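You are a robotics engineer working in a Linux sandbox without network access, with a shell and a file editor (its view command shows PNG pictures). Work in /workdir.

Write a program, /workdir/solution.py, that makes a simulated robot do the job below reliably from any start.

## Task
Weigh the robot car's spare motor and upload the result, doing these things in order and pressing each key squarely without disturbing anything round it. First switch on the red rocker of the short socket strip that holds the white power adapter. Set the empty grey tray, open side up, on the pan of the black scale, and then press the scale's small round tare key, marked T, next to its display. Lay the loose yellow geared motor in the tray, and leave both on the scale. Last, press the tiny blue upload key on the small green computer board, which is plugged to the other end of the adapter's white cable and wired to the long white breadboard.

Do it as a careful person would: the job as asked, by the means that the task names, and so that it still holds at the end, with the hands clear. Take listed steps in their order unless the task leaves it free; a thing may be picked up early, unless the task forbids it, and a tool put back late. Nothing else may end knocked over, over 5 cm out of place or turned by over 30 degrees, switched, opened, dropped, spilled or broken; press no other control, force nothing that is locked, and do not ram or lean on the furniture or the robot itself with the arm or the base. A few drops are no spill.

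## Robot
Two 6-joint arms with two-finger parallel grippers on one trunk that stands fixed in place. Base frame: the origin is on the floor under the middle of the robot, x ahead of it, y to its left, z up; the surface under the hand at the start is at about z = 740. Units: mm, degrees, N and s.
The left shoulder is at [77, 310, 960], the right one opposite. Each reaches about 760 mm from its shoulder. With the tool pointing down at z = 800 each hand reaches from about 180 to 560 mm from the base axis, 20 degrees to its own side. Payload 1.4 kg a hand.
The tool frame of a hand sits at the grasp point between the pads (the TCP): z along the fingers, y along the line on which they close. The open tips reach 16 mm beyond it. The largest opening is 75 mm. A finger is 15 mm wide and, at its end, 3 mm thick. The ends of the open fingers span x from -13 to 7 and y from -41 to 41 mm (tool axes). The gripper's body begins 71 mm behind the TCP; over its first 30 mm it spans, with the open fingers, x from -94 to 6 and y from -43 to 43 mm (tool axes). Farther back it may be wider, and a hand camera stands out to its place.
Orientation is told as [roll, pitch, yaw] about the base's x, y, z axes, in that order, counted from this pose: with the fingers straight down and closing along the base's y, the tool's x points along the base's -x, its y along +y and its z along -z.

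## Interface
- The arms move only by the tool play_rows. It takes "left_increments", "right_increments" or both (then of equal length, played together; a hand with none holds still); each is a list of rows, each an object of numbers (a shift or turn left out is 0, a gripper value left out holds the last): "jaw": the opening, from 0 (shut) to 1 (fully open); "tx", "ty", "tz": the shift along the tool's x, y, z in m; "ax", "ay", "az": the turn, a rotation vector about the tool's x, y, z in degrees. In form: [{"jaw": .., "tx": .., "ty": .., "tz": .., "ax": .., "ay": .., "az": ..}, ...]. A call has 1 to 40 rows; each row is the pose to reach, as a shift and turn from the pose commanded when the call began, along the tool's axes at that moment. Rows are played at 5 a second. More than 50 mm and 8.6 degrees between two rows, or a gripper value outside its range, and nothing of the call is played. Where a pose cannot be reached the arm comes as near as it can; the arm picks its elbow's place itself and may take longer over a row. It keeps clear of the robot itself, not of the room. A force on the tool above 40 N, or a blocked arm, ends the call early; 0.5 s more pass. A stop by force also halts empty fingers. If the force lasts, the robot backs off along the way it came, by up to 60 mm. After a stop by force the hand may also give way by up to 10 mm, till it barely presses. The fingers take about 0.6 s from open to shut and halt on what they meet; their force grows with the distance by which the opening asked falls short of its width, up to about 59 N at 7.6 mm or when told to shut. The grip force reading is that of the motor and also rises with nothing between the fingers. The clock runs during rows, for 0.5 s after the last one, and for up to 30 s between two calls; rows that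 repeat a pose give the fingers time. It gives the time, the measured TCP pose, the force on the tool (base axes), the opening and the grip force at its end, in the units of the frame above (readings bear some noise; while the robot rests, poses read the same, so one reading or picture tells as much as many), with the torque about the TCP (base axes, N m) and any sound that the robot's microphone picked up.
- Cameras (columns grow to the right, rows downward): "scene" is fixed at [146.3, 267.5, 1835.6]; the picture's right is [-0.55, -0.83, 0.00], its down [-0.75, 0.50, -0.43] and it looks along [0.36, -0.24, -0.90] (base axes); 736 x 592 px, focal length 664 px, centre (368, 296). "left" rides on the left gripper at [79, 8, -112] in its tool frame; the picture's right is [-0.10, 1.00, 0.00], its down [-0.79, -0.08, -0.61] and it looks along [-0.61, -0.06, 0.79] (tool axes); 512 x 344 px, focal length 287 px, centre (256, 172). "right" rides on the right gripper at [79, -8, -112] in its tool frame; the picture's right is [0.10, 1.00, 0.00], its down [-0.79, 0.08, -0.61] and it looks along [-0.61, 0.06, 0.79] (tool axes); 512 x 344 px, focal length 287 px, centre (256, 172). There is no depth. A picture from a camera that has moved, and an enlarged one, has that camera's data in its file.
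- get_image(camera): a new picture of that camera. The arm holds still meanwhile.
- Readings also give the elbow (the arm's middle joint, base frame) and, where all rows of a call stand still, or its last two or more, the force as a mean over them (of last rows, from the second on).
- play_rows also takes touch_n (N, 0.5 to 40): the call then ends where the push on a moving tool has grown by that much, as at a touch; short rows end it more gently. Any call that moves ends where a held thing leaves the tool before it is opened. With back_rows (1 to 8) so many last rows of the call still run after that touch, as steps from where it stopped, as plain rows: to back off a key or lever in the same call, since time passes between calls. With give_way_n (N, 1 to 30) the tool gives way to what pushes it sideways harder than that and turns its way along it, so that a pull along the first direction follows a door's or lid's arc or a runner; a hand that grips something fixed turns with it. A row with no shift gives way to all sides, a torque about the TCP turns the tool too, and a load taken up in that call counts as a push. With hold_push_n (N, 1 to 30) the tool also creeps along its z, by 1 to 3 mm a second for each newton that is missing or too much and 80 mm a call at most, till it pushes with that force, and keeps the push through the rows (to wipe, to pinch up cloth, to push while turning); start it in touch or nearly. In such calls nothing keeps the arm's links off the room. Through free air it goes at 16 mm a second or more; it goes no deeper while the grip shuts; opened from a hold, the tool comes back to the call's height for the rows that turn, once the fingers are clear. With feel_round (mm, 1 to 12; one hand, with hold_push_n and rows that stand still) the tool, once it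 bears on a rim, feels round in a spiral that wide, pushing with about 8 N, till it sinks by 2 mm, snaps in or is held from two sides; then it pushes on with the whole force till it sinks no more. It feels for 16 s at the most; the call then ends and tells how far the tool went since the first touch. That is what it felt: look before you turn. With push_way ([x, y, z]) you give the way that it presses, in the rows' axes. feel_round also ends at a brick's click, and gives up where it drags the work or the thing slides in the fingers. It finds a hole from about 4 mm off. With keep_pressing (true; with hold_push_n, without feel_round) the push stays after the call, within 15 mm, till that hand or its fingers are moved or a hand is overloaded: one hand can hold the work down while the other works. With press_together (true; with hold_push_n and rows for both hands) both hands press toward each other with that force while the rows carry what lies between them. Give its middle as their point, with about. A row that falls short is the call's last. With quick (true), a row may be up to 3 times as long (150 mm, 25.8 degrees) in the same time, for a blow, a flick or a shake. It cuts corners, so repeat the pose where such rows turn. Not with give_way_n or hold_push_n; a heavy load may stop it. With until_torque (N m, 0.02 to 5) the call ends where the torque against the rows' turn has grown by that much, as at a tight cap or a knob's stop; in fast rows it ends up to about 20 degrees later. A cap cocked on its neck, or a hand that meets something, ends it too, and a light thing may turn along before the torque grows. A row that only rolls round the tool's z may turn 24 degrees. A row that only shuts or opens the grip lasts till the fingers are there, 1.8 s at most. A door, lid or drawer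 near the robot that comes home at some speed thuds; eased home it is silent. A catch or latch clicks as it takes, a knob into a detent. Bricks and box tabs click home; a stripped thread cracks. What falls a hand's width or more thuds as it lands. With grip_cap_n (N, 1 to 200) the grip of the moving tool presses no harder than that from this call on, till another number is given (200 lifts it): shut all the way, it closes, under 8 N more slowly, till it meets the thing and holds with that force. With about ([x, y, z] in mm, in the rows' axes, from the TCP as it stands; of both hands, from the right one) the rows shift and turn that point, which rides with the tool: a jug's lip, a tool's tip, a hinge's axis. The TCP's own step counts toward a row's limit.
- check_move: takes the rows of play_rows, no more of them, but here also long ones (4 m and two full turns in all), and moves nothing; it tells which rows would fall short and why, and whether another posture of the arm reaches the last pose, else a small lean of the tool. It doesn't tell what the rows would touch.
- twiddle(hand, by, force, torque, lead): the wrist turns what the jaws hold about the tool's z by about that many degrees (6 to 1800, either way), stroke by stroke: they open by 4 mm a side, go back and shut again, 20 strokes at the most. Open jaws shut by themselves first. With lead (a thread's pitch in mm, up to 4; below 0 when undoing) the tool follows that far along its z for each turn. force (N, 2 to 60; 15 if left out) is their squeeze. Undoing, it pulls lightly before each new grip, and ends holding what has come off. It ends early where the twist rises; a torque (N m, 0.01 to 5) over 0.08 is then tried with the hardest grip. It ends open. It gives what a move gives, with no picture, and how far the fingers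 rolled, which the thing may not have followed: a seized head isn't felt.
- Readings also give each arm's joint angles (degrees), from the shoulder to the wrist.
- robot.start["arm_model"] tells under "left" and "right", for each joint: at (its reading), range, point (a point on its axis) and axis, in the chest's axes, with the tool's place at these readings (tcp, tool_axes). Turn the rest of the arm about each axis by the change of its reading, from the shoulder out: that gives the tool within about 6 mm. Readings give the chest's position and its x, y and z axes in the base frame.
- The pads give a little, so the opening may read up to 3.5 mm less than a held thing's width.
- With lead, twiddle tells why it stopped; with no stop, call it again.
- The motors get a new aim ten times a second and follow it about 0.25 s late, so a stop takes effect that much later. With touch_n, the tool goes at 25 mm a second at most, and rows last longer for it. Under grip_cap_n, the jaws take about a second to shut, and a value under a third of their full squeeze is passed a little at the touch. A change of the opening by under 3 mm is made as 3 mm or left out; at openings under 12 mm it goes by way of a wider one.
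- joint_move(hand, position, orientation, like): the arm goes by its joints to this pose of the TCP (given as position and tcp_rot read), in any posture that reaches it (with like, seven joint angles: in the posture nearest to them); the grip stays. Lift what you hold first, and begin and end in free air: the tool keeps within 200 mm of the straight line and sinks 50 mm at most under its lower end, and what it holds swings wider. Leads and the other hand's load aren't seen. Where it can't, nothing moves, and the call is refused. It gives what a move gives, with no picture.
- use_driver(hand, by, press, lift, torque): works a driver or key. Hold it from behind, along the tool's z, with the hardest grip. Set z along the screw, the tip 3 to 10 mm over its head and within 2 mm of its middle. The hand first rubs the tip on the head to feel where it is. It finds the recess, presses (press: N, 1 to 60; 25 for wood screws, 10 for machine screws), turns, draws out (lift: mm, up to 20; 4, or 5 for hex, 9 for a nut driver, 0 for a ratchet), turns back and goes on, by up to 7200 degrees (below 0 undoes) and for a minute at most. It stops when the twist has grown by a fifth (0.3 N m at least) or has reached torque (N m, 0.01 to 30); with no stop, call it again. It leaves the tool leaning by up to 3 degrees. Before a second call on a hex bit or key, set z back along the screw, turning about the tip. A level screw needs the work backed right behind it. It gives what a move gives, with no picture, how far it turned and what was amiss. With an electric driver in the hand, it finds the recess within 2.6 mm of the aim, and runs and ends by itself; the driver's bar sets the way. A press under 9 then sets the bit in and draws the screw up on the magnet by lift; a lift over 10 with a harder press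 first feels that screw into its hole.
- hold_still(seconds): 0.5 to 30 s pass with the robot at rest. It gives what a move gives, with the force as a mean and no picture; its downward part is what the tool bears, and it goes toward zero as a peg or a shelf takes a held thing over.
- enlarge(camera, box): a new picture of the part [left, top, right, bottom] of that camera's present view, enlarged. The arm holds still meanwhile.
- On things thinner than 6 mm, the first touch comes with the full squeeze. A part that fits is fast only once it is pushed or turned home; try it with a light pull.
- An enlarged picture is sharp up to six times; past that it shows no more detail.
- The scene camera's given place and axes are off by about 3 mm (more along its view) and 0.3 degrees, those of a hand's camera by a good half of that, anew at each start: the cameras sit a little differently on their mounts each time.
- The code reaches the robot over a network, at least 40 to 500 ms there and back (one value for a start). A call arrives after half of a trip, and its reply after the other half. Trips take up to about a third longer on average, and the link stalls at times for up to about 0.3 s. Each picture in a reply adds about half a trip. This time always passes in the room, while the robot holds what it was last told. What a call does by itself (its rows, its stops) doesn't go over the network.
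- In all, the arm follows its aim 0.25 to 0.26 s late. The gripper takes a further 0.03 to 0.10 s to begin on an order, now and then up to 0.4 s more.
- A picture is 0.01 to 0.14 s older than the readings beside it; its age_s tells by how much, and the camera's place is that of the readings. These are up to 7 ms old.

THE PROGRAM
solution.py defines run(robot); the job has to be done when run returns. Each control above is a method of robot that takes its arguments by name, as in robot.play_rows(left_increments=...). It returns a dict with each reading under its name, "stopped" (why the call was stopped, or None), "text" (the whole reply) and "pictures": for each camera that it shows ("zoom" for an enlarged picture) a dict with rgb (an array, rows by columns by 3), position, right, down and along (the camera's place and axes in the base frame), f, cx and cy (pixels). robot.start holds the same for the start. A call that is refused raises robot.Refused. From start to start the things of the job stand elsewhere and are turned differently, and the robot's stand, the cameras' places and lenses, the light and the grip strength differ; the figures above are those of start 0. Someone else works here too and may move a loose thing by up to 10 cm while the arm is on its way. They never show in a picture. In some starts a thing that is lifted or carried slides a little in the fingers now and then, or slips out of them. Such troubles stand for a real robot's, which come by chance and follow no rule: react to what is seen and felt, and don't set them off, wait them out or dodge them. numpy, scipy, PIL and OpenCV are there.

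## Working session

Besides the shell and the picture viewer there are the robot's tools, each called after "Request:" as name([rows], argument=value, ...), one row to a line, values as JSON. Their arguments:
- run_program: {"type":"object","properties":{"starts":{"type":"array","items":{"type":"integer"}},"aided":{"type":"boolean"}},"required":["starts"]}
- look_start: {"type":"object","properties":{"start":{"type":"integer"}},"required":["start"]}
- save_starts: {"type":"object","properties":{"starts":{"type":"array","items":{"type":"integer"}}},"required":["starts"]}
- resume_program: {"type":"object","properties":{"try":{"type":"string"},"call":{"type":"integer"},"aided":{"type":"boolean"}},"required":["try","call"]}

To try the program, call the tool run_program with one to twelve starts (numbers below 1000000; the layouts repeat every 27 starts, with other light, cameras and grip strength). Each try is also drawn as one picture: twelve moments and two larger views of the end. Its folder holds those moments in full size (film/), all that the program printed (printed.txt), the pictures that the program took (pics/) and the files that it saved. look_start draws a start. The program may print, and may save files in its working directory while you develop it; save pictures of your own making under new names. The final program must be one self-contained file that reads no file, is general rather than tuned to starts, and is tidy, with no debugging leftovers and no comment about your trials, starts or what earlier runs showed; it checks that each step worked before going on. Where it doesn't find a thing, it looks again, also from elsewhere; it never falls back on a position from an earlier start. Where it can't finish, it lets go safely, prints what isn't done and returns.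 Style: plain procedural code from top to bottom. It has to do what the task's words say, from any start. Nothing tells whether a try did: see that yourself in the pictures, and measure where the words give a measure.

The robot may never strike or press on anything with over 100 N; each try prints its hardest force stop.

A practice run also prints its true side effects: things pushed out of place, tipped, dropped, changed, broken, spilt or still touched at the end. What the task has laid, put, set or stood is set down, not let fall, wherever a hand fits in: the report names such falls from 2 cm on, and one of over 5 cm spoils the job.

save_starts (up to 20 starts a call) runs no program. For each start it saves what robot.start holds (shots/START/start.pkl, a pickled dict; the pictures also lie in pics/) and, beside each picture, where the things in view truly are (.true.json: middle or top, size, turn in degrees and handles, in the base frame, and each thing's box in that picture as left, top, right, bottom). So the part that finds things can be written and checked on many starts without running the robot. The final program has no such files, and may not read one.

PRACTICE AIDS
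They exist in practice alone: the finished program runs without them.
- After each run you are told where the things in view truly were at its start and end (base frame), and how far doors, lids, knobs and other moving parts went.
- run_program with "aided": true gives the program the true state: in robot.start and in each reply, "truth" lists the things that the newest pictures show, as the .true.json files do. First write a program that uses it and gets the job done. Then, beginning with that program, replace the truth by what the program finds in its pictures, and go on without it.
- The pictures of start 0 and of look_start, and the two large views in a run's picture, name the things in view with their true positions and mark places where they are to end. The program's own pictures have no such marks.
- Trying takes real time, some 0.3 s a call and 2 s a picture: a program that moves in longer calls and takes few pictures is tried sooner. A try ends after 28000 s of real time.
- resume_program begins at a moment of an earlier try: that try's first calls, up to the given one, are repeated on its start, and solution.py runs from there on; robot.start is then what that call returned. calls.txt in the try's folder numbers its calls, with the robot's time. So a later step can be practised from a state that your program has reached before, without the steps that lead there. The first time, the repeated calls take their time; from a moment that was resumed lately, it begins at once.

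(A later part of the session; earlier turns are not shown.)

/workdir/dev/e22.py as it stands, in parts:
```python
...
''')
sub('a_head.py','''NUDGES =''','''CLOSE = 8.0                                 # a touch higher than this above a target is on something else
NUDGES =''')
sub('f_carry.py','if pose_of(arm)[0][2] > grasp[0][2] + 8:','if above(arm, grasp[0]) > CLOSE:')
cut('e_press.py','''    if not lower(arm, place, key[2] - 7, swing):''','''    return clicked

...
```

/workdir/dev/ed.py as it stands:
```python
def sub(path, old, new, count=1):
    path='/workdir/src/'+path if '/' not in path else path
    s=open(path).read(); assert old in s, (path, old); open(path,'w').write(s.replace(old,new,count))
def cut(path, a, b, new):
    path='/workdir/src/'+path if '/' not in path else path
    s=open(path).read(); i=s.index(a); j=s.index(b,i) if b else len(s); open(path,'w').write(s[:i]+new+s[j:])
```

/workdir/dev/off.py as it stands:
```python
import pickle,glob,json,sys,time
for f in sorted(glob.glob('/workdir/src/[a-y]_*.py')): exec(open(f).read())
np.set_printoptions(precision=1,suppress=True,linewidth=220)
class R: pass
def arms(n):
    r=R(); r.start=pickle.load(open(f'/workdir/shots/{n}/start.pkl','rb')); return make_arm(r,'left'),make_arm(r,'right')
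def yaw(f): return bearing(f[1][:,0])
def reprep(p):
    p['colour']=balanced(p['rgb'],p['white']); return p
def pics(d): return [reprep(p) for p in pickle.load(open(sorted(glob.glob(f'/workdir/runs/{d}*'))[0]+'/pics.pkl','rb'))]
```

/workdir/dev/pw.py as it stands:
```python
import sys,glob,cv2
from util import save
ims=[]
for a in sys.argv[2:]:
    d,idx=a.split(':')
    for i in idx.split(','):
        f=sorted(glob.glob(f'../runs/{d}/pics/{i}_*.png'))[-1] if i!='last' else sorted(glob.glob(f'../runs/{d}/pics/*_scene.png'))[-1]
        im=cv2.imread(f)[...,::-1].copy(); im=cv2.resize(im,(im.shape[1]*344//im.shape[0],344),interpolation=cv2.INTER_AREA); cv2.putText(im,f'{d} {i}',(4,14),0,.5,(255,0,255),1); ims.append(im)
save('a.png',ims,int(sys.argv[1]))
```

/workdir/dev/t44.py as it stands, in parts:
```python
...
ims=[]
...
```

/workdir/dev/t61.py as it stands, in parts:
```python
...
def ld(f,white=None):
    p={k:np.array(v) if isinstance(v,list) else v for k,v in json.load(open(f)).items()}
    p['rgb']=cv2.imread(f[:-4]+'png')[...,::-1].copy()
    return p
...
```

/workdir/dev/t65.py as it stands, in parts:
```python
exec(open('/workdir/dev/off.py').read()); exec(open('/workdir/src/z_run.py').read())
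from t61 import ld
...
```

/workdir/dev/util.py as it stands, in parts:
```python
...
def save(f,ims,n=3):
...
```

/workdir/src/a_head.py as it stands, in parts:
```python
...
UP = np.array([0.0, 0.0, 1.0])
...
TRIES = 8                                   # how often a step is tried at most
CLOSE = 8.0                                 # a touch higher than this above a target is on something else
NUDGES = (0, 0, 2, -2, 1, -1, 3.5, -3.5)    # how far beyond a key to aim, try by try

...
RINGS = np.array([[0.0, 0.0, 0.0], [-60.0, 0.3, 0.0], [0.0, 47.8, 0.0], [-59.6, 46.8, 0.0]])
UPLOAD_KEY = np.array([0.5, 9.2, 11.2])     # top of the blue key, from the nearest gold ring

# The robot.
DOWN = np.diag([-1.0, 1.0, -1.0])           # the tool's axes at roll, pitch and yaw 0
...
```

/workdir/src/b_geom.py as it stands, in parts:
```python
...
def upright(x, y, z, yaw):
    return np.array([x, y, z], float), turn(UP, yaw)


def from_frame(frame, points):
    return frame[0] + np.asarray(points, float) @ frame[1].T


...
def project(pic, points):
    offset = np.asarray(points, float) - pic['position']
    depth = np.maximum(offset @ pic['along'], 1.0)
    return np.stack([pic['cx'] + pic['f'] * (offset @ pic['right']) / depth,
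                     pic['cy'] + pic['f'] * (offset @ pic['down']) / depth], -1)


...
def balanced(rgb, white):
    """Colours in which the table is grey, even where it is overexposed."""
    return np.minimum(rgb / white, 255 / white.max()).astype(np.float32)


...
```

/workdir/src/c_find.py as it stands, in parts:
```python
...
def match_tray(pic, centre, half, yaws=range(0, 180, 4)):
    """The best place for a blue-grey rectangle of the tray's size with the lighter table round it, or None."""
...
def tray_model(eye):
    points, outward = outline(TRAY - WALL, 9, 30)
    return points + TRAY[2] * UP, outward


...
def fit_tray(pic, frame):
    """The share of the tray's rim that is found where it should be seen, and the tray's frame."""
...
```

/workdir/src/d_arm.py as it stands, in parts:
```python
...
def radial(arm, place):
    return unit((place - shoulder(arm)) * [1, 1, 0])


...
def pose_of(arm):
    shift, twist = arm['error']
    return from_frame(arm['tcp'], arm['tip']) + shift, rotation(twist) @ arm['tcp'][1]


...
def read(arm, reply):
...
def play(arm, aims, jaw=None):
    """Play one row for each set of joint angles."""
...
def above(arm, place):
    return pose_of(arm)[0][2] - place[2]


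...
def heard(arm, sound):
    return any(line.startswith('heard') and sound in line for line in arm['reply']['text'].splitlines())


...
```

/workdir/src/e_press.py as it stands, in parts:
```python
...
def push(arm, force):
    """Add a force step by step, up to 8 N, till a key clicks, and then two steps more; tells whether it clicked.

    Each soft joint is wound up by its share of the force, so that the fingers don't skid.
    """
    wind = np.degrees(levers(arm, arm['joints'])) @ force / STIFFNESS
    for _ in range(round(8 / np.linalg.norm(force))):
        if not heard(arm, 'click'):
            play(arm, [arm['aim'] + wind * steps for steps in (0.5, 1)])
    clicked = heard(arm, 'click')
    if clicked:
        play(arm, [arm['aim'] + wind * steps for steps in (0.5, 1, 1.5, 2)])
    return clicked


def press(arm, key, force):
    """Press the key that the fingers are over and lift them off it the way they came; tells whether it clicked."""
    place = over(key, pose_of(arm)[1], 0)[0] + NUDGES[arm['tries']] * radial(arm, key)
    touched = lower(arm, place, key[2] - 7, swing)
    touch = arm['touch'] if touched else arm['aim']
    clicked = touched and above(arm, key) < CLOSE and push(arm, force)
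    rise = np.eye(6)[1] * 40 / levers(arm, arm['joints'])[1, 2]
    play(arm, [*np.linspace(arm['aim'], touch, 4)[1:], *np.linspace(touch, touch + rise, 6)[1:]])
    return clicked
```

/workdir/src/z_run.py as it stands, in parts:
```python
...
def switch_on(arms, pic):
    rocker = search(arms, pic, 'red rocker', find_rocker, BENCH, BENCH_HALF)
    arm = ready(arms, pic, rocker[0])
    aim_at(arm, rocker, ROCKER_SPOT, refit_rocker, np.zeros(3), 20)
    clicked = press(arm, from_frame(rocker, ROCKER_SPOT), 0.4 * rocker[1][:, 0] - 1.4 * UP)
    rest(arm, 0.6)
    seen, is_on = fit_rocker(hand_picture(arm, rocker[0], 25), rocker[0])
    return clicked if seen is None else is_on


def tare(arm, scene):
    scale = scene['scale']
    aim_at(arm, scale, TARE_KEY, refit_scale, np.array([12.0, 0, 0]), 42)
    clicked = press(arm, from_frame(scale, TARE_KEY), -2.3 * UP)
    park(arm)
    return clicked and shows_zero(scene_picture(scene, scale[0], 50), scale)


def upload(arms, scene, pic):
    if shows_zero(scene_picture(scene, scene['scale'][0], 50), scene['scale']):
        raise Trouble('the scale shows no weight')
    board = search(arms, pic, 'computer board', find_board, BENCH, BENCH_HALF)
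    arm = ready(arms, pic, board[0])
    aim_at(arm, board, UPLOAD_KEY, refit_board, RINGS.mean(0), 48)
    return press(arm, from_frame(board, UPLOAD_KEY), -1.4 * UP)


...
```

```bash
cd /workdir/dev; python3 - <<'E'
from ed import sub
sub('a_head.py','''CLOSE = 8.0                                 # a touch higher than this above a target is on something else
''','''CLOSE = 8.0                                 # a touch this far above or below a target is on something else
SLIP = 5.0                                  # fingers that sink this far after a key's click have slid off it
''')
sub('a_head.py','''UPLOAD_KEY = np.array([0.5, 9.2, 11.2])     # top of the blue key, from the nearest gold ring
''','''UPLOAD_KEY = np.array([0.5, 9.2, 11.2])     # top of the blue key, from the nearest gold ring
BEYOND = 1.2                                # slanting fingers are safest on it this far past its middle
''')
sub('e_press.py','''    """Add a force step by step, up to 8 N, till a key clicks, and then two steps more; tells whether it clicked.

    Each soft joint is wound up by its share of the force, so that the fingers don't skid.
''','''    """Add a force step by step, up to 8 N, till a key clicks, and then two steps more.

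    Each soft joint is wound up by its share of the force, so that the fingers don't skid.
    Tells whether the key clicked and the fingers stayed on it.
''')
sub('e_press.py','''    clicked = heard(arm, 'click')
    if clicked:
        play(arm, [arm['aim'] + wind * steps for steps in (0.5, 1, 1.5, 2)])
    return clicked
''','''    clicked, at_click = heard(arm, 'click'), pose_of(arm)[0]
    if clicked:
        play(arm, [arm['aim'] + wind * steps for steps in (0.5, 1, 1.5, 2)])
    return clicked and above(arm, at_click) > -SLIP
''')
sub('e_press.py','''lift them off it the way they came; tells whether it clicked."""''','''lift them off it the way they came; tells whether it worked."""''')
sub('e_press.py','''    clicked = touched and above(arm, key) < CLOSE and push(arm, force)
''','''    pressed = touched and above(arm, key) < CLOSE and push(arm, force) and above(arm, key) > -CLOSE
''')
sub('e_press.py','''np.linspace(touch, touch + rise, 6)[1:]])
    return clicked''','''np.linspace(touch, touch + rise, 6)[1:]])
    return pressed''')
sub('z_run.py','''    clicked = press(arm, from_frame(rocker''','''    pressed = press(arm, from_frame(rocker''')
sub('z_run.py','''    return clicked if seen is None else is_on''','''    return pressed if seen is None else is_on''')
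sub('z_run.py','''    clicked = press(arm, from_frame(scale''','''    pressed = press(arm, from_frame(scale''')
sub('z_run.py','''    return clicked and shows_zero''','''    return pressed and shows_zero''')
sub('z_run.py','''press(arm, from_frame(board, UPLOAD_KEY), -1.4 * UP)''','''press(arm, from_frame(board, UPLOAD_KEY) + BEYOND * radial(arm, board[0]), -1.4 * UP)''')
E
python3 pw.py 3 056_start830:067,071,074,078,081,098,102,105; cat t55.py | head -30
```

```text
exec(open('/workdir/dev/off.py').read())
if len(sys.argv)>1: exec(open(sys.argv[1]).read())
from multiprocessing import Pool
cv2.setNumThreads(1)
import os
if not os.path.exists('/tmp/trays2.pkl'):
    V=[]
    for d in sorted(glob.glob('/workdir/runs/03[0-9]_*/pics.pkl')):
        for i,p in enumerate(pickle.load(open(d,'rb'))):
            if p['cam']!='scene' and 'frame' in p and abs(p['opening']-30)<2 and p['frame'][0][2]==740: V.append((d.split('/')[3].replace('_start',':')+':%d'%i,p))
    old=pickle.load(open('/tmp/trays.pkl','rb')); V=old+[v for v in V if v[0] not in dict(old)]
    pickle.dump(V,open('/tmp/trays2.pkl','wb'))
views=pickle.load(open('/tmp/trays2.pkl','rb'))
def one(i):
    n,p=views[i]; p=reprep(dict(p)); rng=np.random.default_rng(i); out=[]
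    fr=p['frame']; ref=refit_tray(p,fr); tip=p['pose'][0]
    if ref is None: return [n+' None']
    for k in range(5):
        q=dict(p); Rm=rotation(rng.normal(0,2,3)); q['position']=tip+Rm@(p['position']-tip)+rng.normal(0,[8,8,8])
        for a in('right','down','along'): q[a]=Rm@p[a]
        tq=tip+(q['position']-tip-Rm@(p['position']-tip))
        g=refit_tray(q,fr)
        if g is None: out.append(f'{n} {k} none'); continue
        d=into_frame(g,tq)-into_frame(ref,tip)
        if np.linalg.norm(d)>7: out.append(f'{n} {k} {d}')
    return out
with Pool(os.cpu_count()) as P: o=sum(P.map(one,range(len(views))),[])
print(len(views),len(o),' | '.join(o))
```

View /workdir/dev/a.png

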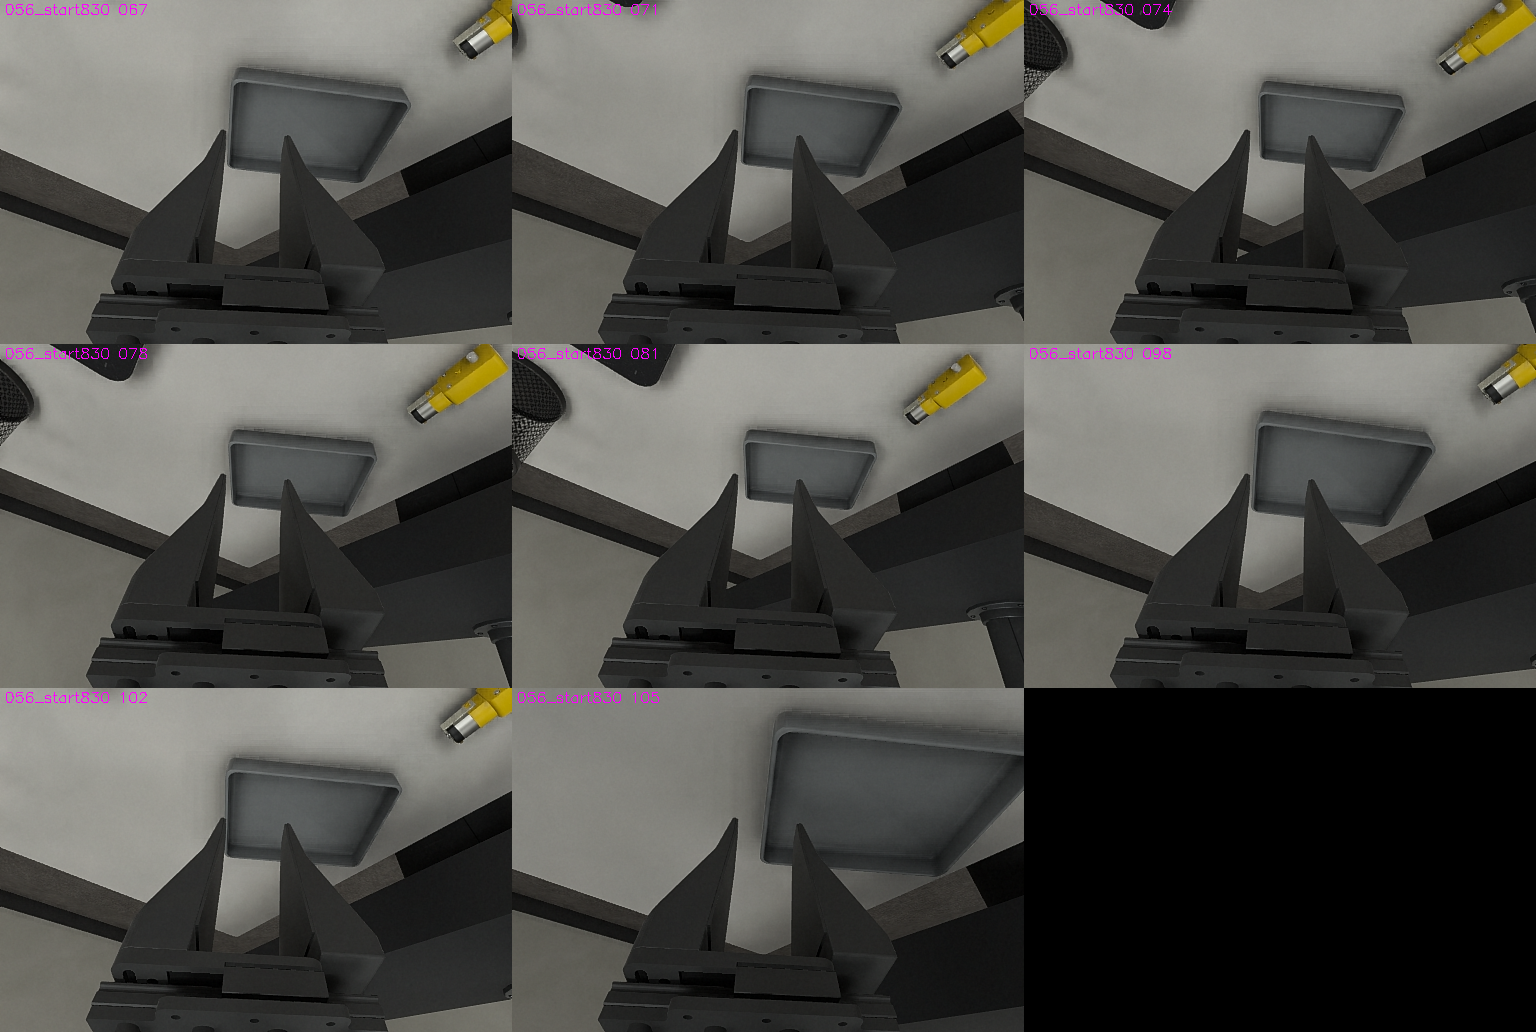

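```bash
cd /workdir/dev; cat > t68.py <<'E'
exec(open('/workdir/dev/off.py').read())
from t61 import ld
from util import save
F=upright(262,78,740,36); ims=[]
for i in '067,071,074,078,081,098,102,105'.split(','):
    p=ld(f'../runs/056_start830/pics/{i}_zoom.json'); w=np.median(p['rgb'][60:140,20:150].reshape(-1,3),0); p.update(colour=balanced(p['rgb'],w/w[1]),slack=(15,4),opening=30)
    rough = match_tray(p, F[0], (160, 160), 36 + np.arange(-12, 13, 3))
    print(i,p['position'],'rough',rough and (rough[0],round(yaw(rough))),end=' ')
    im=cv2.resize(np.clip(p['rgb']*1.6,0,255).astype(np.uint8),None,fx=2,fy=2)
    for start,c in ((rough,(255,0,0)),(F,(0,255,0))):
        if start is None: continue
        s,f=fit_tray(p,start); print('| %.2f'%s,f[0],'%.0f'%yaw(f),np.degrees(f[1][:2,2]),end=' ')
        for u in project(p,from_frame(f,tray_model(0)[0])): cv2.circle(im,tuple((2*u).astype(int)),1,c,-1)
    print(); ims.append(im[100:400,400:900])
save('a.png',ims,3)
E
python3 t68.py | sed 's/array//g'
```

```text
067 [405.9 -52.  959.5] rough (([249.5,  85.5, 740. ]), 30) | 0.87 [265.9  73.2 753.4] 27 [ 0.6 -7.4] | 0.87 [266.   73.1 753.4] 27 [ 0.6 -7.4] 
071 [420.8 -68.3 985.8] rough (([252.,  88., 740.]), 30) | 0.91 [267.8  75.1 754.8] 26 [ 0.6 -7.8] | 0.91 [267.9  75.  754.9] 26 [ 0.5 -7.8] 
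074 [ 420.4 -113.8  988.7] rough (([254.5,  93. , 740. ]), 30) | 0.78 [268.9  72.7 748.9] 30 [ 2.3 -1.2] | 0.77 [269.   72.6 748.8] 30 [ 2.4 -1. ] 
078 [ 422.3 -123.2  974.7] rough (([254.5,  93. , 740. ]), 30) | 0.78 [270.4  70.2 749.2] 29 [ 2.1 -1.3] | 0.77 [270.5  70.  749.2] 29 [ 2.1 -1.1] 
081 [ 436.5 -141.   999.3] rough (([254.5,  95.5, 740. ]), 30) | 0.80 [271.4  71.9 749.2] 29 [ 2.1 -0.8] | 0.80 [271.5  71.8 749.1] 30 [ 2.1 -0.6] 
098 [406.7 -50.7 959.5] rough (([249.5,  85.5, 740. ]), 30) | 0.98 [257.8  83.1 747.7] 29 [ 2.5 -1.8] | 0.98 [257.8  83.1 747.7] 29 [ 2.5 -1.8] 
102 [408.5 -54.5 962.4] rough (([249.5,  85.5, 740. ]), 30) | 0.89 [257.9  83.4 747.8] 29 [ 2.8 -1.7] | 0.89 [257.9  83.5 747.8] 29 [ 2.8 -1.7] 
105 [389.   13.6 901.4] rough (([244.5,  83. , 740. ]), 33) | 0.95 [251.9  82.2 746.8] 30 [ 2.6 -1.6] | 0.95 [251.9  82.2 746.7] 30 [ 2.6 -1.6] 
```

View /workdir/dev/a.png

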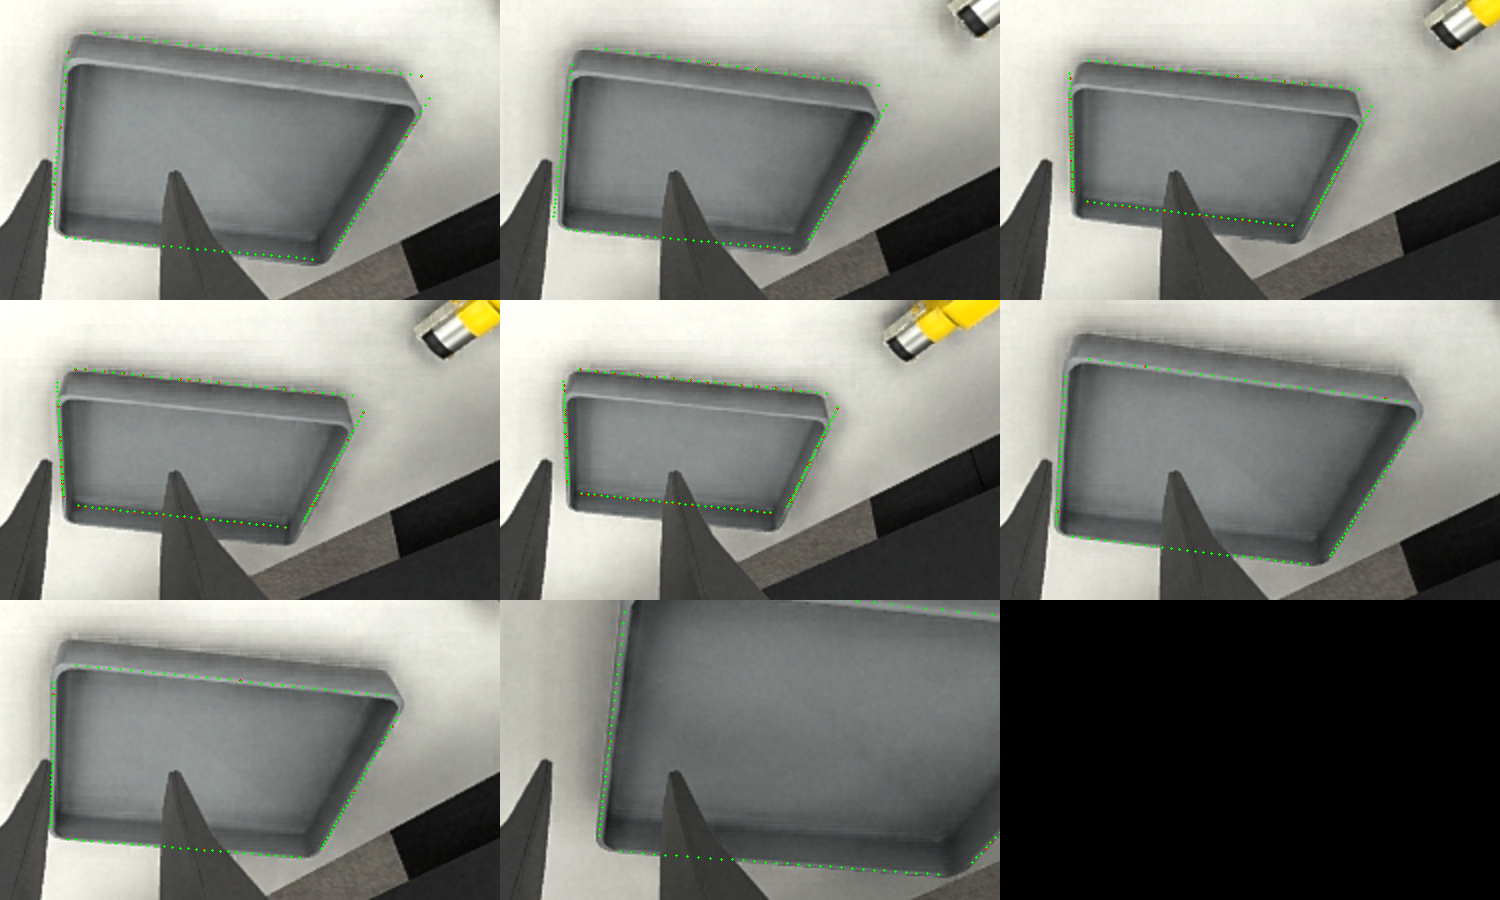

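```bash
cd /workdir; ls; ls dev | head -100; cat dev/build.sh; wc -l src/*
```

```text
dev
pics
runs
shots
solution.py
src
start0
a.png
b.png
build.sh
c_find_v1.py
e1.py
e10.py
e11.py
e12.py
e13.py
e14.py
e15.py
e16.py
e17.py
e18.py
e19.py
e2.py
e20.py
e21.py
e22.py
e3.py
e4.py
e5.py
e6.py
e7.py
e8.py
e9.py
ed.py
final_v1.py
final_v2.py
final_v3.py
final_v4.py
hack_abort.py
hack_drop.py
hack_key.py
hack_resume.py
hack_search.py
hack_shove.py
kin.py
lg.sh
lib0.py
log.py
m0.png
m1.png
m2.png
m3.png
m4.png
mont.py
off.py
probe.py
pv.py
pw.py
sm.sh
t1.py
t10.py
t11.py
t12.py
t13.py
t14.py
t15.py
t16.py
t17.py
t18.py
t19.py
t2.py
t20.py
t21.py
t22.py
t23.py
t24.py
t25.py
t26.py
t27.py
t28.py
t29.py
t3.py
t30.py
t31.py
t32.py
t33.py
t34.py
t35.py
t36.py
t37.py
t38.py
t39.py
t4.py
t40.py
t41.py
t42.py
t43.py
t44.py
t45.py
t46.py
t47.py
t48.py
t49.py
t5.py
t50.py
t51.py
t52.py
#!/bin/bash
# build.sh main.py [nolog]
cd /workdir; cat src/[a-y]_*.py $1 > solution.py; [ -z "$2" ] && cat dev/log.py >> solution.py; python3 -m py_compile solution.py; rm -rf __pycache__
   68 src/a_head.py
  203 src/b_geom.py
  255 src/c_find.py
  330 src/d_arm.py
  110 src/e_press.py
  248 src/f_carry.py
  179 src/z_run.py
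 1393 total
```

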